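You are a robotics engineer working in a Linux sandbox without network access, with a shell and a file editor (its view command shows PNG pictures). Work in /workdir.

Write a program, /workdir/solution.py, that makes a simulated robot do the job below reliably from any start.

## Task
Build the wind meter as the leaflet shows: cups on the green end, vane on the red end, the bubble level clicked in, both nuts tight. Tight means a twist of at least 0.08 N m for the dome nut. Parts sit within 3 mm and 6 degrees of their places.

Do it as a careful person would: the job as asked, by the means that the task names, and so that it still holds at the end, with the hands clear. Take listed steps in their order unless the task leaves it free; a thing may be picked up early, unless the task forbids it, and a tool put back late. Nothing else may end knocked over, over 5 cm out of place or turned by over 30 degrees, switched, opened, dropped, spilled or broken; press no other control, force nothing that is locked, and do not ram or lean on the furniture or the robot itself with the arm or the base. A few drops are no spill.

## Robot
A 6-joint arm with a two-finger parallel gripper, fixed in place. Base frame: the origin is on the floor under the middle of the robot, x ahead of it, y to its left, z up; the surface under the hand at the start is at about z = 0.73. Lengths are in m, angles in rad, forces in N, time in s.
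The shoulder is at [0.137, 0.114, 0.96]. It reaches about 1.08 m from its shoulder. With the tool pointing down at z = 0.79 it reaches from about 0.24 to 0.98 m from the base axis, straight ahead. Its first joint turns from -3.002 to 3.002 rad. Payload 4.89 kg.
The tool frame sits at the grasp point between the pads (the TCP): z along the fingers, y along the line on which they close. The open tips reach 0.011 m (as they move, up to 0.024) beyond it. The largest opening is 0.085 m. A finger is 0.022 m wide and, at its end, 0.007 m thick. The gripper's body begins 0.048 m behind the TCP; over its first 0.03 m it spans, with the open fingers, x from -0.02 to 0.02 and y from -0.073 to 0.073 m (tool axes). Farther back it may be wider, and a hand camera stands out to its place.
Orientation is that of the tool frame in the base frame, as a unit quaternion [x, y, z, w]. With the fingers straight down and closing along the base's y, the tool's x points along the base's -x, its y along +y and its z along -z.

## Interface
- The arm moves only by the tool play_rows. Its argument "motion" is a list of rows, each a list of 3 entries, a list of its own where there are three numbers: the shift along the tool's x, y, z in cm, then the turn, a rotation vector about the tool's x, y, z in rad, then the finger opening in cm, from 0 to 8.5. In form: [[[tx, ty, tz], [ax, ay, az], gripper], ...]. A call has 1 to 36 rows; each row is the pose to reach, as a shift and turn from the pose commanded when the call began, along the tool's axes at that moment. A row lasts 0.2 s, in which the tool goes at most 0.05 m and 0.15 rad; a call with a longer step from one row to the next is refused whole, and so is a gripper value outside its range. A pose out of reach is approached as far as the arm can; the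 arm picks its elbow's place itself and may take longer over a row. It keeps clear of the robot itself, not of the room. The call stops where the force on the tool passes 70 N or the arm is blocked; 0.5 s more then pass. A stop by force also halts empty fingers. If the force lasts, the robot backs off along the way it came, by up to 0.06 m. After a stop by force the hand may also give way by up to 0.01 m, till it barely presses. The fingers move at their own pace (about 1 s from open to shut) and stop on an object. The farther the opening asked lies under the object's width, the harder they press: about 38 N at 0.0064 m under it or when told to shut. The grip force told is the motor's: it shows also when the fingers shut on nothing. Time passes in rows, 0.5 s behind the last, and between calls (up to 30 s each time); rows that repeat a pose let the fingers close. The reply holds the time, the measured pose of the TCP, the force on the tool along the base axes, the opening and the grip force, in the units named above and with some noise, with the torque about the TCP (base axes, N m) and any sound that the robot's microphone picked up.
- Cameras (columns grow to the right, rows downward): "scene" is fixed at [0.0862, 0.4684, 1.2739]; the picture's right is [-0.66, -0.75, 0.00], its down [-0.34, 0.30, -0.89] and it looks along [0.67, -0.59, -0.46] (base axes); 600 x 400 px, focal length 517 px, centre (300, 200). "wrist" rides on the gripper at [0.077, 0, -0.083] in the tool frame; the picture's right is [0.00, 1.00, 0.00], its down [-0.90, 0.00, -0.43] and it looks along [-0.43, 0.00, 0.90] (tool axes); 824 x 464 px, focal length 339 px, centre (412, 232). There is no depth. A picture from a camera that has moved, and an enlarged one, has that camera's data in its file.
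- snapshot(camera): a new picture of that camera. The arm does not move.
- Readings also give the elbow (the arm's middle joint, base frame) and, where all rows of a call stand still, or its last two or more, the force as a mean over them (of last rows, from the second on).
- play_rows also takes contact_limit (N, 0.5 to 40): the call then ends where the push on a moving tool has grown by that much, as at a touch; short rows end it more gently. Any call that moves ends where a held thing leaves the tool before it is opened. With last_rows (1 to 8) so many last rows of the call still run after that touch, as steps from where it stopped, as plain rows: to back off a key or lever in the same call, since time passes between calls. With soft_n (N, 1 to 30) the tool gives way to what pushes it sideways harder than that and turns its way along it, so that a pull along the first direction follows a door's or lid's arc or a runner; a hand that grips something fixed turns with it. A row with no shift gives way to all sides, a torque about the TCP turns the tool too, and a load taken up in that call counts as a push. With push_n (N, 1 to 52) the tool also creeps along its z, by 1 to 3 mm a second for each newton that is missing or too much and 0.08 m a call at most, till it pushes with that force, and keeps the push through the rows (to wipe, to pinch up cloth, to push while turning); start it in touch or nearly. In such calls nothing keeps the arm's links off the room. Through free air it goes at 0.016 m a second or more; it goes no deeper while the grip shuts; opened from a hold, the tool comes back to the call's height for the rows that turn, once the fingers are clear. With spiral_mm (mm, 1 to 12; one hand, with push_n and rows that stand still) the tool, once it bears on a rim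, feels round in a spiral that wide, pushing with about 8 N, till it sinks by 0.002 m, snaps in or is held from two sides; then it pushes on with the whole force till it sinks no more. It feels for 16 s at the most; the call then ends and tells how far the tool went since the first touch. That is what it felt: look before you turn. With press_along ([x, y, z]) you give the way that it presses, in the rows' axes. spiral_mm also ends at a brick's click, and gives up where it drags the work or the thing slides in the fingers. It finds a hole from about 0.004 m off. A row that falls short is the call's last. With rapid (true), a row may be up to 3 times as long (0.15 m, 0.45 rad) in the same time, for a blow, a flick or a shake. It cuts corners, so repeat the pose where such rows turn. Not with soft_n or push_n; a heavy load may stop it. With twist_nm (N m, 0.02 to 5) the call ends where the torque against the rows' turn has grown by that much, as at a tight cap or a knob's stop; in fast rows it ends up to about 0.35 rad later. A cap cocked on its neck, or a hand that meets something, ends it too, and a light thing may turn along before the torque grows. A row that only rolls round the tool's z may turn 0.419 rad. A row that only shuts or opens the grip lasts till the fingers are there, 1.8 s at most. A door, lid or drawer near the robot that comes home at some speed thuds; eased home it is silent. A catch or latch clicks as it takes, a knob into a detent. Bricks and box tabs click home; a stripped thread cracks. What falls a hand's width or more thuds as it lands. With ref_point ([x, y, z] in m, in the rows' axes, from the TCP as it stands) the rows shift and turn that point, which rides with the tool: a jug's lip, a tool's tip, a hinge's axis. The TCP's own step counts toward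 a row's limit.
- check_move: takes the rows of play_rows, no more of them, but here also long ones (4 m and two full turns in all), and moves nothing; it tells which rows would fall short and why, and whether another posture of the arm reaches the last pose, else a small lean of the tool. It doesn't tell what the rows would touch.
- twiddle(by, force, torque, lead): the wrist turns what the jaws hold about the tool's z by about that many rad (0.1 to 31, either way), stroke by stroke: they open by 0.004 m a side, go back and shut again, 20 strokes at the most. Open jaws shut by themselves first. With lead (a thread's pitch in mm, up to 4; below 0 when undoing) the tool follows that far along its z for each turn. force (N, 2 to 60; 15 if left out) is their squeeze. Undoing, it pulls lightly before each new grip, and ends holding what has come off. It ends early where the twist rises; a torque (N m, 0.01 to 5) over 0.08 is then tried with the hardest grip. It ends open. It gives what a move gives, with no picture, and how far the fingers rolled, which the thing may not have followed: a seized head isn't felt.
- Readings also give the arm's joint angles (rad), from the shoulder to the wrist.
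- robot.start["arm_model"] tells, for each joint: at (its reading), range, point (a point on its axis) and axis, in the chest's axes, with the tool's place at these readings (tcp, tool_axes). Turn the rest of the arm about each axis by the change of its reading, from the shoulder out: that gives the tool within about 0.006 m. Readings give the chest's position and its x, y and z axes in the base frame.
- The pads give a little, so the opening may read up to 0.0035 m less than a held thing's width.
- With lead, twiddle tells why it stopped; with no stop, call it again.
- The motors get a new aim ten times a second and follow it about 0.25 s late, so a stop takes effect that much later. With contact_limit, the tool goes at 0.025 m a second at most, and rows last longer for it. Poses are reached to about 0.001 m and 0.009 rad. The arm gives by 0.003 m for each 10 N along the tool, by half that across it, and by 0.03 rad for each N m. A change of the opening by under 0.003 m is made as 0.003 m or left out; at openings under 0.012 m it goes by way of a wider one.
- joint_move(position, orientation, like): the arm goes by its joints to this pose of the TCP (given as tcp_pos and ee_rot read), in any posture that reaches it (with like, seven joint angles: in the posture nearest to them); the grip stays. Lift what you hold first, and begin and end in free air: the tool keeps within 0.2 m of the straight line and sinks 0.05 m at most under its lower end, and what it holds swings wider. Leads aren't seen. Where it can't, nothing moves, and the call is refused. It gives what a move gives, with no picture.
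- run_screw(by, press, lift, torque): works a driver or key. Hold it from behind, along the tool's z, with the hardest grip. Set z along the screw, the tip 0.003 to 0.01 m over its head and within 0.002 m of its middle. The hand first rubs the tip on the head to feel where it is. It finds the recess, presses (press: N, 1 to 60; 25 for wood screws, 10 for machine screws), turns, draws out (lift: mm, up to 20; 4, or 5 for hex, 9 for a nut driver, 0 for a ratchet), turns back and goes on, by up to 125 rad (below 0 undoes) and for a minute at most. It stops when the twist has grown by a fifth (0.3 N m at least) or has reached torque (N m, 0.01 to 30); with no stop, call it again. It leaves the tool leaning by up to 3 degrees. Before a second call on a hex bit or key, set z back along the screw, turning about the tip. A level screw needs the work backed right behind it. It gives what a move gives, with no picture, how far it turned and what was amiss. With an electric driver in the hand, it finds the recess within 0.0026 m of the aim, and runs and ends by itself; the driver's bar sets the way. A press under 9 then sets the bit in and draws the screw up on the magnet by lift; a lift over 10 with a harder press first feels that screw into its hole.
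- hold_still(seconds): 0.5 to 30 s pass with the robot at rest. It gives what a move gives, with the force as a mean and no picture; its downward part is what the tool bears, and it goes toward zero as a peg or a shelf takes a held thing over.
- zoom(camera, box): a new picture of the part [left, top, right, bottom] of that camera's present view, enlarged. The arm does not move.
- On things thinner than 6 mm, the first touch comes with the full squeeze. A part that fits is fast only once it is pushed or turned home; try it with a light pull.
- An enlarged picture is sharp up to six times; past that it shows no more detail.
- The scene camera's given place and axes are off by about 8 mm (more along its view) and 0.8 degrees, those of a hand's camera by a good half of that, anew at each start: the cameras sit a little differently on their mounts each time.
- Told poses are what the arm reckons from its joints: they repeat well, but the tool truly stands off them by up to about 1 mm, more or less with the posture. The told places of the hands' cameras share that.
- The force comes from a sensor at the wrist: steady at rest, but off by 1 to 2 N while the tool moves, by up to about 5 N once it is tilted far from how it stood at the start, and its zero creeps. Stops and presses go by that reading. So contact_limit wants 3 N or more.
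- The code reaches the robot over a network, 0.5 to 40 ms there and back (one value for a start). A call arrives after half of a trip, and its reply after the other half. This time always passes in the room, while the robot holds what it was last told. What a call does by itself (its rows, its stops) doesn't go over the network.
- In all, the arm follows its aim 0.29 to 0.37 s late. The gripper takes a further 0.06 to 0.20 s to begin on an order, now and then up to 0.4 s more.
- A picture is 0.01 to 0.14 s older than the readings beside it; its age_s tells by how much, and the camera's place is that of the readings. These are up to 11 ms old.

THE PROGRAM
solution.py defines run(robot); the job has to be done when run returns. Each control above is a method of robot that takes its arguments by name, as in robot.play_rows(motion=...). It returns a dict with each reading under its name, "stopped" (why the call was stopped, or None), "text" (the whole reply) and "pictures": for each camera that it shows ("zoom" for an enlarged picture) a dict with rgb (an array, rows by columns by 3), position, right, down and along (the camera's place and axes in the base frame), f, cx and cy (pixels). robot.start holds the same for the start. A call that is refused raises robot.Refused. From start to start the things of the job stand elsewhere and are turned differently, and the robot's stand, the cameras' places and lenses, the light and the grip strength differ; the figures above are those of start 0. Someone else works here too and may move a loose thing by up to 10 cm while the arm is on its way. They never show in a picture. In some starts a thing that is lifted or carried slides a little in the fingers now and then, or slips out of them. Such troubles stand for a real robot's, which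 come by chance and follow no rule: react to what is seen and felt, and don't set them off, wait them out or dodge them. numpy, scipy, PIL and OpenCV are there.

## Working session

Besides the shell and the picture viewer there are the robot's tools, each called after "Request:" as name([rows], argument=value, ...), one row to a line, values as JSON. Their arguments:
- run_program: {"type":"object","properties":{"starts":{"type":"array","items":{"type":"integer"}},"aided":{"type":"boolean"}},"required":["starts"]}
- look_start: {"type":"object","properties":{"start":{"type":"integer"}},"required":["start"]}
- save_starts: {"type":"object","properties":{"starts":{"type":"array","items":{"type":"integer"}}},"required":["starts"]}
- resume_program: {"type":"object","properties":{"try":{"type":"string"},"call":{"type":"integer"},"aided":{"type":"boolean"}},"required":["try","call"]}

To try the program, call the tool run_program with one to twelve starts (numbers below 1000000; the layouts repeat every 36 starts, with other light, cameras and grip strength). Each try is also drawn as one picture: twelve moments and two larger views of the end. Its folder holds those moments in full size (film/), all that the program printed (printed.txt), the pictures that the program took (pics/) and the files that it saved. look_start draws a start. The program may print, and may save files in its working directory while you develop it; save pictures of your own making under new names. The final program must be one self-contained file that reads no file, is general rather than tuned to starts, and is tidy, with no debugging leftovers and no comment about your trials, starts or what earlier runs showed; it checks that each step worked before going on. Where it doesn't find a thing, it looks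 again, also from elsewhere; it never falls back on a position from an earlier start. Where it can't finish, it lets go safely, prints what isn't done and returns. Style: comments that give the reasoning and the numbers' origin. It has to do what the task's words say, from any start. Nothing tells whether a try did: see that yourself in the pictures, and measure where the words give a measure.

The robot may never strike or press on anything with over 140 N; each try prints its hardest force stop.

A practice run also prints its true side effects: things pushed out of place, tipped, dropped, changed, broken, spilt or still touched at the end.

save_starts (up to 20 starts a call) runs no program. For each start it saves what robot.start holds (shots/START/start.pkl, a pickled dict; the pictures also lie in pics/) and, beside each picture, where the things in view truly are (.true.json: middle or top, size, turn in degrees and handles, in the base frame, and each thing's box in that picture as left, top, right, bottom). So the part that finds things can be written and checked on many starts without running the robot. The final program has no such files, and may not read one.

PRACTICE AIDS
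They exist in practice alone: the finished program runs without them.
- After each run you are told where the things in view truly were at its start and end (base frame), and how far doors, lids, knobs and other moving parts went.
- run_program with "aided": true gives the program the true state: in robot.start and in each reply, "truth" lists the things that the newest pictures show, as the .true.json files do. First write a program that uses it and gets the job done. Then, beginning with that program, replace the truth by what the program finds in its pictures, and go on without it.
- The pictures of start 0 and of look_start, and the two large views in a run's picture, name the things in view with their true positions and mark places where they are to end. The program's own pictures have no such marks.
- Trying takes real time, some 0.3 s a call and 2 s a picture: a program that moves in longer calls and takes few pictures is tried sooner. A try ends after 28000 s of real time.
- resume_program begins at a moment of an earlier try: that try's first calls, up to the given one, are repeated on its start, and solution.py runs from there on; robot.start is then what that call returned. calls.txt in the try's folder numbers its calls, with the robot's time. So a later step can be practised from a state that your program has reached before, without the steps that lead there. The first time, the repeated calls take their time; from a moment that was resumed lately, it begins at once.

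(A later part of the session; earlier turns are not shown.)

```bash
cd /workdir/dev; cat p1_geo.py p2_kit.py
```

```text
import copy
import itertools

import cv2
import numpy as np
from scipy.optimize import least_squares
from scipy.spatial import cKDTree
from scipy.spatial.transform import Rotation

MM = 0.001
DEG = np.pi / 180
X, Y, Z = np.eye(3)
SAME = np.eye(4)


class Trouble(Exception):
    """A step did not work out; the text says how."""


# ----------------------------------------------------------------------------------------
# Poses (4 x 4 matrices)
# ----------------------------------------------------------------------------------------

def length(v):
    return np.linalg.norm(v, axis=-1)


def unit(v):
    return v / np.maximum(length(v), 1e-12)[..., None]


def wrap(angle, period=2 * np.pi):
    return (angle + period / 2) % period - period / 2


def pose(axes=np.eye(3), origin=(0, 0, 0)):
    result = np.eye(4)
    result[:3, :3], result[:3, 3] = axes, origin
    return result


def shift(vector):
    return pose(origin=vector)


def turn(vector):
    return pose(cv2.Rodrigues(np.asarray(vector, float))[0])


def raised(place, height):
    return shift(height * Z) @ place


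def turn_vector(place):
    return Rotation.from_matrix(place[:3, :3]).as_rotvec()


def inverse(place):
    return pose(place[:3, :3].T, -place[:3, 3] @ place[:3, :3])


def apply(place, points):
    return np.asarray(points) @ place[:3, :3].T + place[:3, 3]


def heading(vector):
    return np.arctan2(vector[1], vector[0])


def level_way(angle):
    return np.array([np.cos(angle), np.sin(angle), 0])


def blend(first, last, share):
    """The pose that share of the way from first to last."""
    result = first @ turn(share * turn_vector(inverse(first) @ last))
    result[:3, 3] = first[:3, 3] + share * (last[:3, 3] - first[:3, 3])
    return result


def pointing_down(yaw, lean=0.0):
    """Fingers down and leaning toward yaw, with the camera on the side they lean away from."""
    return turn(yaw * Z) @ turn(-lean * Y) @ pose(np.diag([-1.0, 1, -1]))


# ----------------------------------------------------------------------------------------
# Shapes
# ----------------------------------------------------------------------------------------

def along_lines(starts, ends, spacing):
    """Evenly spread points on straight lines, with each line's direction."""
    starts, ends = np.asarray(starts, float), np.asarray(ends, float)
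    counts = np.ceil(length(ends - starts) / spacing).astype(int)
    line = np.repeat(np.arange(len(counts)), counts)
    share = np.concatenate([(np.arange(n) + 0.5) / max(n, 1) for n in counts])
    return starts[line] + share[:, None] * (ends - starts)[line], unit(ends - starts)[line]


def along_circle(radius, height, spacing):
    angle = np.linspace(0, 2 * np.pi, max(8, int(2 * np.pi * radius / spacing)), endpoint=False)
    cos, sin = np.cos(angle), np.sin(angle)
    return np.c_[radius * cos, radius * sin, height + 0 * cos], np.c_[-sin, cos, 0 * cos]


def joined(pairs):
    return tuple(np.concatenate(column) for column in zip(*pairs))


class Solid:
    """An outline (mm, anticlockwise) spun about z or, given a thickness, drawn out along y."""

    GRID = 0.1 * MM

    def __init__(self, outline, thickness=None, place=SAME, rings=(), squares=()):
        self.outline = np.array(outline, float) * MM
        self.half = thickness and thickness * MM / 2
        self.place = place
        sides = unit(np.roll(self.outline, -1, 0) - self.outline)
        bends = np.arccos(np.clip((sides * np.roll(sides, 1, 0)).sum(1), -1, 1))
        self.corners = self.outline[bends > 25 * DEG]
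        # A sharp corner shows all round, as do the given rings (radius, height), which are
        # printed on the solid. A blunt one shows only where it forms the silhouette.
        self.rings = [c for c in self.outline[bends > 55 * DEG] if c[0] > 0] + [np.array(r) * MM for r in rings]
        self.blunt = [(self.outline[k], sides[[k - 1, k]]) for k in np.flatnonzero((bends > 25 * DEG) & (bends <= 55 * DEG))]
        self.squares = squares      # the mouths of sockets
        # The inside is kept as a bitmap, pared by 0.2 mm so that no edge hides itself.
        self.low = self.outline.min(0) - 5 * self.GRID
        cells = np.round((self.outline - self.low) / self.GRID).astype(np.int32)
        if not self.half:
            cells[self.outline[:, 0] == 0, 0] = 0
        bitmap = cv2.fillPoly(np.zeros(cells.max(0)[::-1] + 6, np.uint8), [cells], 1)
        self.bitmap = cv2.erode(bitmap, np.ones((5, 5))) > 0

    def holds(self, points):
        x, y, z = np.moveaxis(apply(inverse(self.place), points), -1, 0)
        across = x if self.half else np.hypot(x, y)
        rows, columns = self.bitmap.shape
        inside = self.bitmap[np.clip((z - self.low[1]) / self.GRID + 0.5, 0, rows - 1).astype(int),
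                             np.clip((across - self.low[0]) / self.GRID + 0.5, 0, columns - 1).astype(int)]
        return inside & (np.abs(y) < self.half - 0.2 * MM) if self.half else inside

    def edges(self, eye, spacing):
        """Points and directions of all lines that may show in a picture taken from eye."""
        flat, way = along_lines(self.outline, np.roll(self.outline, -1, 0), spacing)
        if self.half:
            found = [(np.insert(flat, 1, y, 1), np.insert(way, 1, 0, 1)) for y in (-self.half, self.half)]
            found.append(along_lines(*(np.insert(self.corners, 1, y, 1) for y in (-self.half, self.half)), spacing))
        else:
            found = [along_circle(*ring, spacing) for ring in self.rings]
            found += [along_lines(s, np.roll(s, -1, 0), spacing) for s in self.squares]
            eye = apply(inverse(self.place), eye)
            found += self.horizons(eye, flat, way)
            for (radius, height), sides in self.blunt:
                points, ways = along_circle(radius, height, spacing)
                facing = [(np.cross(ways, Z) * up - Z * out) * (eye - points) for out, up in sides]
                keep = facing[0].sum(1) * facing[1].sum(1) < 0
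                found.append((points[keep], ways[keep]))
        points, ways = joined(found)
        return apply(self.place, points), ways @ self.place[:3, :3].T

    @staticmethod
    def horizons(eye, flat, way):
        """Where the line of sight grazes the spun surface, left and right."""
        (radius, height), (outward, upward) = flat.T, (way[:, 1], -way[:, 0])
        cos = radius - upward * (eye[2] - height) / np.where(outward > 0.01, outward, 1e-9)
        cos /= max(np.hypot(eye[0], eye[1]), 1e-9)
        keep = (np.abs(cos) < 1) & (outward > 0.01)
        found = []
        for side in (-1, 1):
            angle = heading(eye) + side * np.arccos(cos[keep])
            spoke = np.c_[np.cos(angle), np.sin(angle), 0 * angle]
            points = spoke * radius[keep, None] + Z * height[keep, None]
            normals = spoke * outward[keep, None] + Z * upward[keep, None]
            found.append((points, unit(np.cross(normals, eye - points))))
        return found

    def skin(self, spacing):
        """Points all over the surface."""
        flat = np.r_[self.outline, along_lines(self.outline, np.roll(self.outline, -1, 0), spacing)[0]]
        if self.half:
            cells = np.argwhere(self.bitmap[::round(spacing / self.GRID), ::round(spacing / self.GRID)])
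            face = self.low + cells[:, ::-1] * spacing
            layers = np.linspace(-self.half, self.half, int(2 * self.half / spacing) + 2)
            found = [np.insert(flat, 1, y, 1) for y in layers] + [np.insert(face, 1, y, 1) for y in layers[[0, -1]]]
        else:
            found = [along_circle(*ring, spacing)[0] for ring in flat]
        points = apply(self.place, np.concatenate(found))
        return points[np.unique(np.round(points * 2 / spacing), axis=0, return_index=True)[1]]


class Shape:
    """A rigid thing made of solids."""

    def __init__(self, name, *solids, spacing=3 * MM):
        self.name, self.solids = name, solids
        self.skin = np.concatenate([solid.skin(spacing) for solid in solids])
        self.low, self.high = self.skin.min(0), self.skin.max(0)
        self.middle = (self.low + self.high) / 2
        self.size = length(self.high - self.low)

    def holds(self, points):
        return np.any([solid.holds(points) for solid in self.solids], 0)

    def edges(self, eye, spacing):
        """The edges that the shape does not hide from eye itself."""
        points, ways = joined([solid.edges(eye, spacing) for solid in self.solids])
        steps = np.r_[0, np.geomspace(0.3 * MM, 8 * MM, 14), np.arange(9 * MM, min(self.size, 0.1), 1.2 * MM)]
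        hidden = self.holds(points[:, None] + steps[:, None] * unit(eye - points)[:, None]).any(1)
        return points[~hidden], ways[~hidden]


def assembled(name, members):
    """One shape made of several, each with its place."""
    solids = []
    for shape, place in members:
        for solid in map(copy.copy, shape.solids):
            solid.place = place @ solid.place
            solids.append(solid)
    return Shape(name, *solids)


def block(x_from, x_to, z_from, z_to, thickness, place=SAME):
    return Solid([(x_from, z_from), (x_to, z_from), (x_to, z_to), (x_from, z_to)], thickness, place)


def drum(radius, z_from, z_to, place=SAME):
    return Solid([(0, z_from), (radius, z_from), (radius, z_to), (0, z_to)], place=place)


def arc(radius, z_middle, from_degrees, to_degrees):
    angles = np.linspace(from_degrees, to_degrees, 31) * DEG
    return list(zip(np.round(radius * np.cos(angles), 6), z_middle + radius * np.sin(angles)))


# ----------------------------------------------------------------------------------------
# The kit. Sizes are in mm, measured in enlarged pictures of the hand camera. A round part
# has its origin in the middle of its underside. A part with a peg has it where peg and stem
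# cross, with x along the stem and the peg down.
# ----------------------------------------------------------------------------------------

BORE = 3.3                  # radius of every bore; the shafts have 3.0
SOCKET_RADIUS = 13.4 * MM   # from a hub's axis to the middle of a socket
HUB_FACE = 16 * MM          # the face with the sockets
HUB_HEIGHT = 22 * MM
STEM_HALF = 3 * MM          # stems are 6 mm square and rest on the hub's face
PEG_DEPTH = 11 * MM         # how far a peg goes into its socket
BOWL = np.array([56, 3, 0]) * MM   # middle of a cup's rim
HALF_SPAN = 115 * MM        # from the middle of the cross arm to a shaft
BEAM_TOP = 50 * MM
THREAD_PITCH = 1 * MM       # M6


def sensor(name):
    return Shape(name, Solid([(BORE, 0), (13.5, 0), (13.5, 8.5), (BORE, 8.5)], rings=[(13.5, 6.9)]))


def housing(name, top):
    return Shape(name, Solid([(15, 0), (19, 0), (19, 13), (13.5, 21), (13.5, top - 0.8), (12.7, top),
                              (10.3, top), (9.8, top - 0.6), (9.8, top - 3), (BORE, top - 3),
                              (BORE, 12), (15, 12)], rings=[(10.1, top)]))


def hub(name, sockets):
    """Each socket is given by its direction in degrees and its width."""
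    mouths = [apply(turn(angle * DEG * Z) @ shift([SOCKET_RADIUS, 0, HUB_FACE]),
                    np.array([(-1, -1, 0), (1, -1, 0), (1, 1, 0), (-1, 1, 0)]) * (8.6, width, 0) * MM / 2)
              for angle, width in sockets]
    return Shape(name, Solid([(BORE, 0), (21, 0), (21, 15.4), (20.4, 16), (7.5, 16), (7.5, 22), (BORE, 22)],
                             rings=[(20.7, 15.7)], squares=mouths))


def peg(width):
    return Solid([(-2.8, -14.4), (2.8, -14.4), (4, -13.2), (4, 3), (-4, 3), (-4, -13.2)], width)


def shaft(top, place=SAME):
    return Solid([(0, top - 25), (3, top - 25), (3, top - 2), (2, top), (0, top)], place=place)


LEVEL = Shape("bubble level", Solid([(0, 0), (9.9, 0), (9.9, 11.3), (9.2, 12), (0, 12)],
                                    rings=[(3.95, 12), (3.55, 12), (2.3, 12)]))
SPEED_SENSOR = sensor("speed sensor")
DIRECTION_SENSOR = sensor("direction sensor")
TALL_HOUSING = housing("tall housing", 50)
SHORT_HOUSING = housing("short housing", 28)
SEAL_RINGS = [(7.9, 6), (5.05, 6)]
BEARING = Shape("ball bearing", Solid([(BORE, 0), (9.4, 0), (9.4, 5.6), (8.9, 6), (BORE, 6)], rings=SEAL_RINGS))
CUP_HUB = hub("cup hub", [(0, 8.6), (120, 8.6), (240, 8.6)])
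VANE_HUB = hub("vane hub", [(0, 6.6), (180, 11.6)])
NUT = Shape("dome nut", Solid([(3, 0), (12, 0), (12, 10.7)] + arc(13.2, 4.8, 29, 90) + [(0, 12), (3, 12)]))
CUP = Shape("wind cup", peg(8), block(4, 37, -2.8, 2.8, 5.6),
            Solid(arc(20, 0, -90, 0) + arc(18.7, 0, 0, -90), place=shift(BOWL) @ turn(-90 * DEG * X)))
TAIL = Shape("vane tail", peg(11), block(4, 50, -3, 3, 6),
             Solid([(35, -3), (60, -11.3), (98, -11.3), (100, -10.3), (100.7, -8.5), (104.3, 46.5), (103.5, 49),
                    (101, 50.3), (83.5, 50.3), (81.5, 49.5), (35, 3)], 2))
POINTER = Shape("vane pointer", peg(6), block(4, 26, -3, 3, 6),
                Solid([(0, 26), (4.5, 26), (7, 29.3), (7, 42), (4.5, 51.5), (1.5, 57.7), (0, 57.7)],
                      place=turn(90 * DEG * Y)))

# The cross arm has its origin under the middle of its foot and x toward the red end.
GREEN, RED = shift(-HALF_SPAN * X), shift(HALF_SPAN * X)
SEAT = Solid([(10.5, 50), (12.3, 50), (12.3, 53.8), (10.5, 53.8)])
CROSS_ARM = Shape("cross arm", drum(50, 0, 13), drum(13, 13, 36.5), block(-115, 115, 36.5, 50, 28), SEAT,
                  drum(19.1, 33.5, 50.4, GREEN), drum(3, 50.4, 110.6, GREEN), shaft(135.6, GREEN),
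                  drum(19.1, 33.5, 50.4, RED), drum(3, 50.4, 88.6, RED), shaft(113.6, RED))
SHAFT_TIP = Shape("shaft", shaft(0))
LEVEL_SEAT = Shape("seat of the level", SEAT)

# What holds the parts at the start. A rack has its origin on the mat under a socket of its
# rail, with x the way the stems point.
BEARING_STAND = Shape("bearing stand", drum(14.5, 0, 3.5), drum(5.5, 3.5, 11))
CUP_RACK = Shape("cup rack", block(-21, 70, 0, 5, 156), block(-13, 13, 5, 23, 156))
VANE_RACK = Shape("vane rack", block(-21, 78, 0, 5, 110), block(-13, 13, 5, 23, 110))
# An A3 board that leans back by 28 degrees; taking it as steeper errs on the safe side.
LEAFLET = Shape("leaflet", block(0, 3, 0, 305, 425, turn(25 * DEG * Y)), spacing=8 * MM)
MAT_TOP, TABLE_TOP = 0.738, 0.730
MAT_HALF = np.array([0.18, 0.41])


# ----------------------------------------------------------------------------------------
# The hand, as boxes in the tool frame
# ----------------------------------------------------------------------------------------

PAD_HALF = 11 * MM


def tip_reach(opening):
    """How far the tips stand beyond the TCP. They swing on 57 mm links, from 24 mm to 11 mm."""
    return 11 * MM + 57 * MM * (np.sqrt(1 - (opening / 2 / (57 * MM) - 0.103) ** 2) - 0.767)


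def hand_boxes(opening):
    """Lower and upper corners: pad, pad holder, knuckle and links of each finger, then the rest."""
    side, tip = opening / 2 / MM, tip_reach(opening) / MM
    finger = [((-11, side, tip - 38), (11, side + 7, tip)),
              ((-8, side + 7, tip - 38), (8, side + 14, tip - 3)),
              ((-14, side, tip - 58), (14, side + 32, tip - 36)),
              ((-20, min(side, 12 + side / 3), -48), (20, min(side + 48, 73), tip - 50))]
    mirrored = [((a[0], -b[1], a[2]), (b[0], -a[1], b[2])) for a, b in finger]
    rest = [((-20, -73, -95), (20, 73, -48)), ((-40, -42, -190), (40, 42, -92)),
            ((-56, -20, -128), (-30, 20, -78)), ((38, -16, -128), (100, 16, -80)),
            ((-65, -65, -305), (65, 65, -180))]
    return np.array(finger + mirrored + rest).transpose(1, 0, 2) * MM
```

```bash
cd /workdir/dev; cat p8_job.py
```

```text
# ----------------------------------------------------------------------------------------
# The job
# ----------------------------------------------------------------------------------------

TIGHT = 0.14    # N m; the 0.08 asked for, and room for the wrist's sensor to read high
LEVEL_HEIGHT = 51.7 * MM


class End:
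    """One end of the cross arm: its shaft, and the heights in mm at which its parts come to sit."""

    def __init__(self, offset, top, heights, sockets):
        self.offset, self.top = offset, top * MM
        self.heights = {shape: height * MM for shape, height in heights.items()}
        self.sockets = sockets      # what goes into the hub, by the socket's angle
        self.filled = {}
        self.tip = None             # where the shaft's tip is
        self.measured = False       # whether its height has been seen too
        self.parts = []

    def part(self, *shapes):
        return next((part for part in self.parts if part.shape in shapes), None)

    @property
    def rotor(self):
        """The hub and what stands in its sockets."""
        return [part for part in self.parts if part.shape in HUBS + PEGGED]

    def seat(self, shape):
        return shift(self.tip + (self.heights[shape] - self.top) * Z)


def socket_at(angle):
    """A part's place in a hub's frame."""
    return turn(angle * Z) @ shift([SOCKET_RADIUS, 0, HUB_FACE + STEM_HALF])


def about(point, angle):
    return shift(point) @ turn(angle * Z) @ shift(-point)


class Job(Hands):
    def __init__(self, robot):
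        super().__init__(robot)
        self.green = End(GREEN, 135.6, {SPEED_SENSOR: 51, TALL_HOUSING: 51, BEARING: 98, CUP_HUB: 104.4, NUT: 126.6},
                         {angle * DEG: CUP for angle in (0, 120, 240)})
        self.red = End(RED, 113.6, {DIRECTION_SENSOR: 51, SHORT_HOUSING: 51, BEARING: 76, VANE_HUB: 82.4, NUT: 104.6},
                       {np.pi: TAIL, 0.0: POINTER})
        self.ends = self.green, self.red
        self.fitted = []

    # Keeping track

    @property
    def cross_arm(self):
        return self.all(CROSS_ARM)[0]

    @property
    def north(self):
        """The way that the arrow on the cross arm points."""
        return heading(self.red.tip - self.green.tip)

    @property
    def loose(self):
        return [thing for thing in self.things if thing.shape in PARTS and thing not in self.fitted]

    @property
    def wanted(self):
        """The parts that should be lying about."""
        shapes = list(PARTS)
        for thing in self.fitted + [self.held] * bool(self.held):
            shapes.remove(thing.shape)
        return shapes

    def loose_parts(self, shape):
        """Those of a shape: first any that the cups will overhang, then lying ones, which like a free hub."""
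        found = [thing for thing in self.loose if thing.shape is shape]
        if not found:
            raise Trouble(f"the {shape.name} is not in sight")
        return sorted(found, key=lambda part: (min(length((part.place[:3, 3] - self.green.tip)[:2]), 0.16),
                                               part.place[2, 2] > 0.9, -self.space(part).tree.query(part.middle)[0]))

    def take_stock(self, views):
        plan = self.plan_of(views)
        self.things = take_stock(plan, FIXTURES, [])
        if not self.all(CROSS_ARM):
            raise Trouble("the cross arm is not in sight")
        self.things += take_stock(plan, PARTS, self.things)
        self.things += [Thing(BEARING_STAND, raised(t.place, -ORIGIN_HEIGHT[BEARING])) for t in self.all(BEARING)]
        for end in self.ends:
            end.tip = apply(self.cross_arm.place @ end.offset, end.top * Z)
        print("   stock", len(self.things), [(t.shape.name[:9], round(t.score, 2)) for t in self.things if getattr(t, "score", 1) < 0.45])    #DEV

    def find_everything(self):
        views = self.first_survey()
        self.take_stock(views)
        if not any(self.calibrate_on(bearing, views)
                   for bearing in sorted(self.all(BEARING), key=lambda thing: length(thing.middle - self.arm.base))):
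            raise Trouble("the camera could not be squared up")
        self.take_stock(views)
        if len(self.loose) < len(PARTS):
            self.survey_again(20 * DEG)

    def survey_again(self, slant=0.0):
        views = self.overview(slant)
        for found in take_stock(self.plan_of(views), FIXTURES, []):
            for known in self.all(found.shape) or [found]:
                if found.shape is CROSS_ARM:
                    # Once the housings are on, its two ends look alike.
                    place = found.place @ turn((found.place[:3, 0] @ known.place[:3, 0] < 0) * np.pi * Z)
                    if length(apply(place, CROSS_ARM.skin) - known.points).max() > 4 * MM:
                        self.move_assembly(place @ inverse(known.place))
                else:
                    self.things = [thing for thing in self.things if thing is not known] + [found]
        kept = [thing for thing in self.things if thing not in self.loose]
        plan = self.plan_of(views, [self.cross_arm] + self.fitted)
        self.things = kept + take_stock(plan, self.wanted, [t for t in kept if t.shape is not BEARING_STAND])
        print("   again", len(self.loose), "of", len(self.wanted), [(t.shape.name[:9], round(t.score, 2)) for t in self.loose if t.score < 0.45])    #DEV

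    def move_assembly(self, change):
        for thing in [self.cross_arm] + self.fitted:
            thing.place = change @ thing.place
        for end in self.ends:
            end.tip = apply(change, end.tip)

    def note_tip(self, end, tip):
        for part in end.parts:
            part.place = shift(tip - end.tip) @ part.place
        end.tip = tip
        middle = (self.green.tip + self.red.tip) / 2
        self.cross_arm.place = shift([*middle[:2], MAT_TOP]) @ turn(self.north * Z)

    def note_turn(self, end, angle):
        for part in end.rotor:
            part.place = about(end.tip, angle) @ part.place

    def note_fitted(self, part, seat, end):
        part.place = seat
        self.fitted.append(part)
        end.parts.append(part)

    def note_loose(self, part, end):
        self.fitted.remove(part)
        end.parts.remove(part)
        end.filled = {angle: other for angle, other in end.filled.items() if other is not part}

    def find_tip(self, end, near):
        """Look at a shaft's tip: twice, unless its height is known."""
        place, views = shift(end.tip), []
        points = apply(place, SHAFT_TIP.skin[SHAFT_TIP.skin[:, 2] > -9 * MM])
        for slant in (0,) if end.measured else (30 * DEG, 0):
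            views.append(self.look_at([self.cross_arm] + end.parts, points, near, slant, views, distance=0.14))
            views[-1].covers = end.rotor[:1]
            place = locate(views[-1:], SHAFT_TIP, place, 9 * MM)[0]
            place = locate(views[-1:], SHAFT_TIP, place, 2 * MM)[0]
        place, met = fit(views, SHAFT_TIP, place, slack([3, 3, 0.1 if end.measured else 2], 0.01))
        print("   tip", round(met, 2), show(place)[:3], "moved", (place[:3, 3] - end.tip) / MM); tile("tip", views, SHAFT_TIP, place)    #DEV
        if met < 0.5:
            raise Trouble("the tip of a shaft is not where it was")
        end.measured = True
        self.note_tip(end, place[:3, 3])

    def find_rotor(self, end, near):
        """Look from two sides at a hub, which may have turned on its shaft. Gives the views."""
        hub, views = end.rotor[0], []
        top = end.part(NUT) or Thing(SHAFT_TIP, shift(end.tip))
        whole = assembled("rotor", [(part.shape, inverse(hub.place) @ part.place) for part in end.rotor + [top]])
        place, points = hub.place, hub.middle + 1.4 * (hub.points - hub.middle)
        for slant in (0, 35 * DEG):
            views.append(self.look_at([self.cross_arm] + end.parts, points, near, slant, views))
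            if len(views) == 1:
                place = locate(views, whole, place, 6 * MM, 60 * DEG if hub.shape is CUP_HUB else np.pi)[0]
        place, met = locate(views, whole, place, 2 * MM, 4 * DEG)
        if len(end.filled) < len(end.sockets):
            # Parts droop in their sockets, so the hub alone gives the last tenths.
            for view in views:
                view.covers = [Thing(part.shape, place @ inverse(hub.place) @ part.place) for part in end.rotor[1:]]
            place, met = fit(views, hub.shape, place, slack([2, 2, 0.5], [0.05, 0.05, 3]))
        print("   rotor", round(met, 2), show(place), "moved", show(inverse(hub.place) @ place)); tile("rotor", views, hub.shape if len(end.filled) < len(end.sockets) else whole, place)    #DEV
        if met < 0.3:
            raise Trouble(f"the {hub.shape.name} is not where it was")
        self.note_turn(end, heading(place[:3, 0]) - heading(hub.place[:3, 0]))
        self.note_tip(end, end.tip + (place[:3, 3] - hub.place[:3, 3]) * (1, 1, 0))
        return views

    def over(self, end):
        return shift(end.tip + 60 * MM * Z) @ pointing_down(self.arm.bearing(end.tip))

    # Moves that several steps share

    def plan_pick(self, shape, grips, seats, travel, spared=()):
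        """A part that can be taken to one of the seats, its grip and the seat's number."""
        for _ in range(5):
            parts = self.loose_parts(shape)
            for part in parts:
                self.inspect(part)
                choice = self.choose_grip(part, grips, seats, travel, spared)
                if choice is not None:
                    return part, *choice
            overhanging = [end for end in self.ends for other in end.rotor[1:]
                           if length((other.points - parts[0].middle)[:, :2]).min() < 0.09]
            if overhanging and self.holders(parts[0]):
                self.turn_rotor(overhanging[0], 45 * DEG)
                raise Trouble(f"the {overhanging[0].rotor[0].shape.name} had to be turned out of the way")
            if not any(self.lay_nearer(part) for part in parts):
                self.drag_clear(parts[0])
                self.survey_again()
        raise Trouble(f"there is no room to take the {shape.name}")

    def carry(self, shape, ends, seat, travel, yaws=YAWS, leans=LEANS):
        """Take a round part, unless it is in the hand already, and hold it just over its way in.

        seat is a function, as the cross arm is looked at on the way. Gives the place aimed at.
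        """
        if not self.held:
            seats = [(seat() @ turn(yaw * Z), 0) for yaw in yaws]
            self.take(*self.plan_pick(shape, round_grips(shape, leans), seats, travel)[:2])
        turned = turn(yaws[self.choose_seat([seat() @ turn(yaw * Z) for yaw in yaws], travel)] * Z)
        for end in ends:
            self.find_tip(end, self.hand_for(raised(seat() @ turned, travel + 20 * MM)))
        place = seat() @ turned
        self.go(self.hand_for(raised(place, travel + 15 * MM)))
        self.check_held()
        self.arm.settle(self.hand_for(raised(place, travel + 3 * MM)))
        return place

    def push(self, height, hardest, end=None, sound=None):
        """Push down, 2.5 mm or about 5 N at a time, until the tool stands firm near a height.

        The cross arm starts to tip at 9 N on an end, 65 mm outside its foot. Aiming inward
        holds it up by its shaft. Gives how far short of the height the tool has stayed.
        """
        arm = self.arm
        arm.move(rest=2)
        start, zero, force, inward, stalls = arm.aim, arm.force[2], 0.0, np.zeros(3), 0
        sag = start[2, 3] - arm.place[2, 3]
        for depth in np.arange(1, 40) * 2.5 * MM:
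            before = arm.place[2, 3]
            if end:
                lever = 65 * MM / (before - MAT_TOP - 20 * MM)
                inward = unit((self.cross_arm.middle - end.tip) * (1, 1, 0)) * max(force - 6, 0) * lever
            stopped = arm.move(shift(inward / STIFFNESS - depth * Z) @ start, step=5 * MM, rest=2)
            force, short = arm.force[2] - zero, arm.place[2, 3] - height
            print("      push %.1f" % (short / MM), arm.force, (arm.place[:2, 3] - start[:2, 3]) / MM, arm.width)    #DEV
            stalls = stalls + 1 if before - arm.place[2, 3] < 0.7 * MM and short < 0.5 * MM else 0
            if stopped or force > hardest or short < -3 * MM or stalls == 2 or (sound and sound in arm.told):
                break
        arm.move(shift((arm.place[2, 3] + sag - start[2, 3] + 0.5 * MM) * Z) @ start, step=5 * MM, rest=1)
        return short

    def tips_over(self, top, opening, clear):
        """Bring the fingertips clear above top, whose y is the line to close on. Gives the hand on it."""
        arm = self.arm
        hands = [top @ pads_on(0, yaw, 0, opening, 0) for yaw in (0, np.pi)]
        hands = [hand for hand in hands if arm.solve(raised(hand, clear)) is not None]
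        if not hands:
            raise Trouble("there is no room to press")
        hand = min(hands, key=lambda h: abs(arm.solve(raised(h, clear))[5] - arm.joints[5]))
        self.go(raised(hand, clear), opening)
        return hand

    def press_with_tips(self, hand, hardest, end=None, sound=None):
        arm = self.arm
        clear = arm.aim[2, 3] - hand[2, 3]
        arm.settle(raised(hand, clear))
        arm.feel(-(clear + 2 * MM) * Z, step=2 * MM)
        print("   tips touch %.1f" % ((arm.place[2, 3] - hand[2, 3]) / MM), arm.width)    #DEV
        short = self.push(hand[2, 3], hardest, end, sound)
        self.rise(clear - short)
        return short

    def turn_rotor(self, end, angle):
        """Turn a hub on its shaft by its rim. The pads sit 6 mm toward a socket, clear of the other two."""
        arm, hub, space = self.arm, end.rotor[0], self.space(*end.rotor)
        width = HOLDS[hub.shape][0] * MM
        options = []
        for socket, yaw, lean in itertools.product(end.sockets, (0, np.pi), LEANS[:5]):
            hand = hub.place @ turn(socket * Z) @ shift(6 * MM * X) @ pads_on(7 * MM, yaw, lean, width, 0)
            path = [about(hub.place[:3, 3], share * angle) @ hand for share in np.linspace(0, 1, 13)]
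            joints = [arm.solve(raised(hand, 40 * MM)) for hand in path]
            if (all(j is not None for j in joints) and np.abs(np.diff(joints, axis=0)).max() < 1
                    and min(hand_gap(path[0], width + PLAY, part.points) for part in end.rotor) > 1.5 * MM
                    and min(space.gap(hand, width + PLAY) for hand in path) > 1.5 * MM):
                options.append((10 * abs(lean) + abs(joints[0][5] - arm.joints[5]), path))
        if not options:
            raise Trouble(f"the {hub.shape.name} cannot be turned")
        path = min(options, key=lambda option: option[0])[1]
        self.go(raised(path[0], 40 * MM), width + PLAY)
        arm.move(raised(path[0], 28 * MM))
        if not arm.feel(-28 * MM * Z, step=3 * MM):
            arm.grip(width - SQUEEZE)
            stopped = arm.move(*path[1:], rest=2, twist_nm=0.3)
            print("   turned", np.degrees(angle), arm.width, arm.force, stopped, re.findall("ft_torque.*", arm.told)[-2:])    #DEV
            self.note_turn(end, heading(arm.place[:3, 1]) - heading(path[0][:3, 1]))
            arm.grip(width + PLAY)
        self.rise(path[0][2, 3] + 40 * MM - arm.aim[2, 3])

    # The steps

    def bring_near(self):
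        """Slide the cross arm in a little if the fingers cannot point straight down over a shaft."""
        arm, cross_arm, width = self.arm, self.cross_arm, 28 * MM

        def in_reach(change):
            tips = [apply(change, end.tip) for end in self.ends]
            return all(arm.solve(shift(tip + 45 * MM * Z + 5 * MM * level_way(arm.bearing(tip)))
                                 @ pointing_down(arm.bearing(tip))) is not None for tip in tips)

        if in_reach(SAME):
            return
        space, middle, inward = self.space(cross_arm), cross_arm.place[:3, 3], arm.bearing(cross_arm.middle) + np.pi
        # It stays within 4 cm and 21 degrees of where it stood.
        moves = sorted(itertools.product(np.arange(0, 41, 5) * MM, np.arange(-75, 76, 25) * DEG, np.arange(-21, 22, 3) * DEG),
                       key=lambda move: move[0] + 0.002 * abs(move[1]) + 0.07 * abs(move[2]))
        hands = [cross_arm.place @ pads_on(38 * MM, yaw, lean, width, 0) for lean in LEANS[:3] for yaw in (0, np.pi)]
        for (way, veer, turned), hand in itertools.product(moves, hands):
            changes = [shift(share * way * level_way(inward + veer)) @ about(middle, share * turned) for share in (0, 0.5, 1)]
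            if (in_reach(changes[-1]) and arm.solve(raised(hand, 40 * MM)) is not None
                    and all(space.gap(change @ hand, width + PLAY) > 4 * MM for change in changes)
                    and all(space.tree.query(apply(change, cross_arm.points))[0].min() > 4 * MM for change in changes[1:])):
                break
        else:
            raise Trouble("there is no room to bring the cross arm within reach")
        print("   bring", way, np.degrees([veer, turned]))    #DEV
        self.go(raised(hand, 40 * MM), width + PLAY)
        arm.move(raised(hand, 22 * MM))
        if arm.feel(-22 * MM * Z, step=3 * MM) or abs(arm.grip(width - SQUEEZE) - width) > 3 * MM:
            arm.grip(width + PLAY)
            self.rise(30 * MM)
            raise Trouble("the fingers missed the cross arm")
        before = arm.place
        arm.move(raised(hand, 2 * MM), raised(changes[-1] @ hand, 2 * MM), changes[-1] @ hand, step=4 * MM, rest=2)
        print("   dragged", show(inverse(changes[-1] @ hand) @ arm.place), arm.force)    #DEV
        self.move_assembly(changes[-1] if length((arm.place - changes[-1] @ before)[:3, 3]) < 3 * MM else SAME)
        arm.grip(width + PLAY)
        self.rise(40 * MM)
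        self.survey_again()
        if not in_reach(shift(4 * MM * level_way(inward))):
            raise Trouble("the cross arm did not come within reach")

    def click_level_in(self):
        arm = self.arm

        def seat():
            return shift(np.mean([end.tip + (LEVEL_HEIGHT - end.top) * Z for end in self.ends], 0))

        for _ in range(3):
            place = self.carry(LEVEL, self.ends, seat, 3 * MM)
            arm.told = ""
            self.push(self.hand_for(place)[2, 3] - 0.5 * MM, 45, sound="snap")
            level = self.let_go(25 * MM)
            if "snap" not in arm.told:
                # The fingers may slide along it before it clicks; their tips cannot.
                self.inspect(level)
                if length((level.place - place)[:2, 3]) > 1.2 * MM:
                    continue
                hand = self.tips_over(raised(self.cross_arm.place, place[2, 3] + 12 * MM - MAT_TOP), 0, 12 * MM)
                if self.press_with_tips(raised(hand, -0.5 * MM), 55, sound="snap") > 1 * MM and "snap" not in arm.told:
                    continue
            level.place = place
            self.fitted.append(level)
            return
        raise Trouble("the bubble level does not click in")

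    def slide_on(self, shape, end):
        """Sensors, housings and hubs slide freely down their shaft."""
        yaws = {VANE_HUB: [self.north], CUP_HUB: self.arm.bearing(end.tip) + np.array([90, 210, 330]) * DEG}.get(shape, YAWS)
        travel = end.top - end.heights[shape]
        seat = self.carry(shape, [end], lambda: end.seat(shape), travel, yaws)
        # The rows are short where the bore meets the tip and the end of the thread, and at the seat.
        bore = travel - {TALL_HOUSING: 46, SHORT_HOUSING: 24}.get(shape, 4) * MM
        self.lower(seat, ((bore + 9 * MM, 3 * MM), (bore - 11 * MM, 1.5 * MM), (6 * MM, 3 * MM), (-5 * MM, 1 * MM)), 3 * MM)
        self.note_fitted(self.let_go(travel + 15 * MM), seat, end)

    def press_bearing_on(self, end):
        """It takes some 25 N all the way, twice what the pads hold. So it is set on, then pushed."""
        travel = end.top - end.heights[BEARING]
        if not end.part(BEARING):
            seat = self.carry(BEARING, [end], lambda: end.seat(BEARING), travel, leans=LEANS[:3])
            self.arm.feel(-7 * MM * Z)
            self.push(self.hand_for(raised(seat, travel - 2 * MM))[2, 3], 11, end)
            self.note_fitted(self.let_go(18 * MM), seat, end)
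        # The fingers close along the beam, so that one of them keeps the shaft from leaning out.
        bearing, across = end.part(BEARING), turn((self.north + np.pi / 2) * Z)
        self.tips_over(raised(end.seat(BEARING), 6 * MM) @ across, 10 * MM, travel + 12 * MM)
        view = self.look(apply(shift(end.tip - 8 * MM * Z), 2 * BEARING.skin))
        places = spread(raised(end.seat(BEARING), travel / 2), (shift, Z, travel / 2, 0.5 * MM))
        place = places[rate_places([view], BEARING, places, 1 * MM).argmax()]
        place, met = locate([view], BEARING, place, 1.5 * MM, rise=1)
        print("   bearing", round(met, 2), show(inverse(end.seat(BEARING)) @ place)); tile("bearing", [view], BEARING, place)    #DEV
        if met < 0.4:
            self.note_loose(bearing, end)
            raise Trouble("the ball bearing did not stay on its shaft")
        hand = self.tips_over(raised(end.seat(BEARING), 6 * MM) @ across, 10 * MM, travel + 6 * MM)
        short = self.press_with_tips(hand, 60, end)
        self.find_tip(end, self.arm.aim)
        if short > 1.2 * MM:
            raise Trouble("the ball bearing is not home")

    def plug_in(self, shape, end, count=1):
        """Stand a cup, the tail or the pointer in a socket, unless so many are there already."""
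        arm, hub = self.arm, end.rotor[0]
        if sum(part.shape is shape for part in end.parts) >= count:
            return
        free = [angle for angle, kind in end.sockets.items() if kind is shape and angle not in end.filled]
        if not self.held:
            turns = np.arange(-180, 180, 15) * DEG
            options = list(itertools.product(free, turns))
            seats = [(hub.place @ socket_at(angle + turned), (3 + abs(turned)) * bool(turned)) for angle, turned in options]
            # The hub may be turned first, so its other parts count as they stand to the socket.
            others = np.concatenate([apply(inverse(socket_at(free[0])) @ socket_at(angle), kind.skin)
                                     for angle, kind in end.sockets.items() if angle != free[0]])
            grips = [grip for grip in stem_grips(shape) if hand_gap(grip.hand, grip.width + PLAY, others) > 3 * MM]
            part, grip, number = self.plan_pick(shape, grips, seats, 2 * PEG_DEPTH, end.rotor[1:])
            if options[number][1]:
                self.turn_rotor(end, options[number][1])
                self.inspect(part)
            self.take(part, grip)
        angle = free[self.choose_seat([hub.place @ socket_at(angle) for angle in free], 2 * PEG_DEPTH)]
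        self.find_rotor(end, self.hand_for(raised(hub.place @ socket_at(angle), 40 * MM)))
        seat = hub.place @ socket_at(angle)
        self.go(self.hand_for(raised(seat, 32 * MM)), flipped=is_sideways(self.hand_for(seat)))
        self.check_held()
        arm.settle(self.hand_for(raised(seat, PEG_DEPTH + 5 * MM)))
        self.lower(seat, ((-4 * MM, 1 * MM),), 4.5 * MM)
        part = end.filled[angle] = self.let_go(30 * MM)
        self.note_fitted(part, seat, end)
        try:
            self.check_plugged(part, end, angle)
        except Trouble:
            self.note_loose(part, end)
            raise

    def check_plugged(self, part, end, angle):
        """A part's play lets it droop by some 5 degrees, which lifts its head by 1 mm, until the nut is on."""
        hub = end.rotor[0]
        for _ in range(2):
            self.inspect(part, [2, 4, 6])
            seen, part.place = part.place, hub.place @ socket_at(angle)
            self.note_turn(end, wrap(heading(seen[:3, 0]) - heading(part.place[:3, 0])))
            off = inverse(part.place) @ seen
            print("   sits", show(off))    #DEV
            if length(off[:2, 3]) > 3.5 * MM or off[2, 2] < np.cos(11 * DEG):
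                break
            if off[2, 3] < 2.5 * MM:
                return
            self.press_with_tips(self.tips_over(part.place @ shift([4 * MM, 0, STEM_HALF]), 0, 18 * MM), 10, end)
        raise Trouble(f"the {part.shape.name} does not sit in its socket")

    def align(self, end):
        """Turn a rotor as the leaflet draws it: a cup toward the middle, the pointer along the arrow."""
        hub = end.rotor[0]
        for _ in range(3):
            self.find_rotor(end, self.over(end))
            angle = wrap(self.north - heading(hub.place[:3, 0]), 2 * np.pi / (3 if hub.shape is CUP_HUB else 1))
            print("   off north %.1f" % np.degrees(angle))    #DEV
            if abs(angle) < 3 * DEG:
                return
            self.turn_rotor(end, angle)

    def screw_nut_on(self, end):
        """The thread takes six turns, after which the twist rises."""
        arm, width, travel = self.arm, HOLDS[NUT][0] * MM, end.top - end.heights[NUT]
        if not end.part(NUT):
            seat = self.carry(NUT, [end], lambda: end.seat(NUT), travel, leans=LEANS[:1])
            arm.feel(-9 * MM * Z)
            print("   nut touch", show(inverse(seat) @ arm.place @ self.held.place))    #DEV
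            arm.move(raised(arm.aim, -1.5 * MM))
            self.things.append(self.held)
            self.note_fitted(self.held, raised(seat, 6 * MM), end)
            self.held, arm.loaded = None, False
        else:
            hand = shift(end.part(NUT).place[:3, 3]) @ pads_on(3 * MM, arm.bearing(end.tip), 0, width)
            self.go(raised(hand, 25 * MM), width + PLAY)
            if arm.feel(-25 * MM * Z, step=3 * MM):
                self.rise(25 * MM)
                raise Trouble("the fingers met something at a dome nut")
        nut, turned, stopped = end.part(NUT), 0.0, None
        for _ in range(6):
            rolled, stopped = arm.twiddle(min(31, 52 - turned), TIGHT)
            turned += rolled
            if stopped or turned > 48:
                break
        arm.grip(max(arm.width, width + PLAY))
        self.rise(30 * MM)
        nut.place = end.seat(NUT)
        views = self.find_rotor(end, self.over(end))
        places = spread(raised(end.seat(NUT), 3 * MM), (shift, Z, 5 * MM, 0.3 * MM))
        nut.place, met = fit(views, NUT, places[rate_places(views, NUT, places, 0.3 * MM).argmax()], slack([1, 1, 1], 0.01))
        print("   nut", round(met, 2), round(turned, 1), stopped, show(inverse(end.seat(NUT)) @ nut.place)); tile("nut", views, NUT, nut.place)    #DEV
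        if met < 0.3:
            self.note_loose(nut, end)
            raise Trouble("a dome nut did not stay on its shaft")
        if "twist" not in (stopped or "") or nut.place[2, 3] - end.seat(NUT)[2, 3] > 2 * MM:
            raise Trouble("a dome nut is not tight")

    def steps(self):
        """The leaflet's steps, in its order."""
        green, red = self.ends
        return [("find the parts", self.find_everything),
                ("bring the cross arm within reach", self.bring_near),
                ("click the bubble level in", self.click_level_in),
                ("put the speed sensor on", self.slide_on, SPEED_SENSOR, green),
                ("put the direction sensor on", self.slide_on, DIRECTION_SENSOR, red),
                ("put the tall housing on", self.slide_on, TALL_HOUSING, green),
                ("put the short housing on", self.slide_on, SHORT_HOUSING, red),
                ("press the green end's bearing on", self.press_bearing_on, green),
                ("press the red end's bearing on", self.press_bearing_on, red),
                ("put the cup hub on", self.slide_on, CUP_HUB, green),
                ("put the vane hub on", self.slide_on, VANE_HUB, red),
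                ("plug the first cup in", self.plug_in, CUP, green, 1),
                ("plug the second cup in", self.plug_in, CUP, green, 2),
                ("plug the third cup in", self.plug_in, CUP, green, 3),
                ("plug the tail in", self.plug_in, TAIL, red),
                ("plug the pointer in", self.plug_in, POINTER, red),
                ("turn the cups as drawn", self.align, green),
                ("turn the vane as drawn", self.align, red),
                ("screw the green end's nut tight", self.screw_nut_on, green),
                ("screw the red end's nut tight", self.screw_nut_on, red)]

    def attempt(self, step, *arguments):
        """Do a step. After a trouble, look over the bench again, each time from elsewhere, and retry."""
        for slant in (None, 0.0, 20 * DEG, -12 * DEG, 10 * DEG, 0.0):
            try:
                if slant is not None:
                    self.recover(slant)
                return step(*arguments)
            except (Trouble, self.arm.robot.Refused) as trouble:
                print(f"Trouble: {trouble}")
                last = trouble
        raise Trouble(last)

    def recover(self, slant):
        """A part that is still in the hand gets one more try; after that it is taken afresh."""
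        if self.held and not self.arm.holding:
            self.held, self.arm.loaded = None, False
        if self.all(CROSS_ARM):
            self.survey_again(slant)
        if not self.fit_to_use:
            self.put_aside()
        self.fit_to_use = False

    def put_aside(self):
        if self.held and self.arm.holding:
            places = self.spare_places(self.held)
            self.set_down(places[self.choose_seat([place for place, _ in places], 10 * MM, [cost for _, cost in places])][0])

    def withdraw(self):
        """Lay down what the hand still holds, and stand clear of the work."""
        self.put_aside()
        spot = self.arm.base + 0.45 * level_way(heading(self.arm.place[:3, 3] - self.arm.base)) + 0.07 * Z
        self.go(shift(spot) @ pointing_down(self.arm.bearing(spot)))
```

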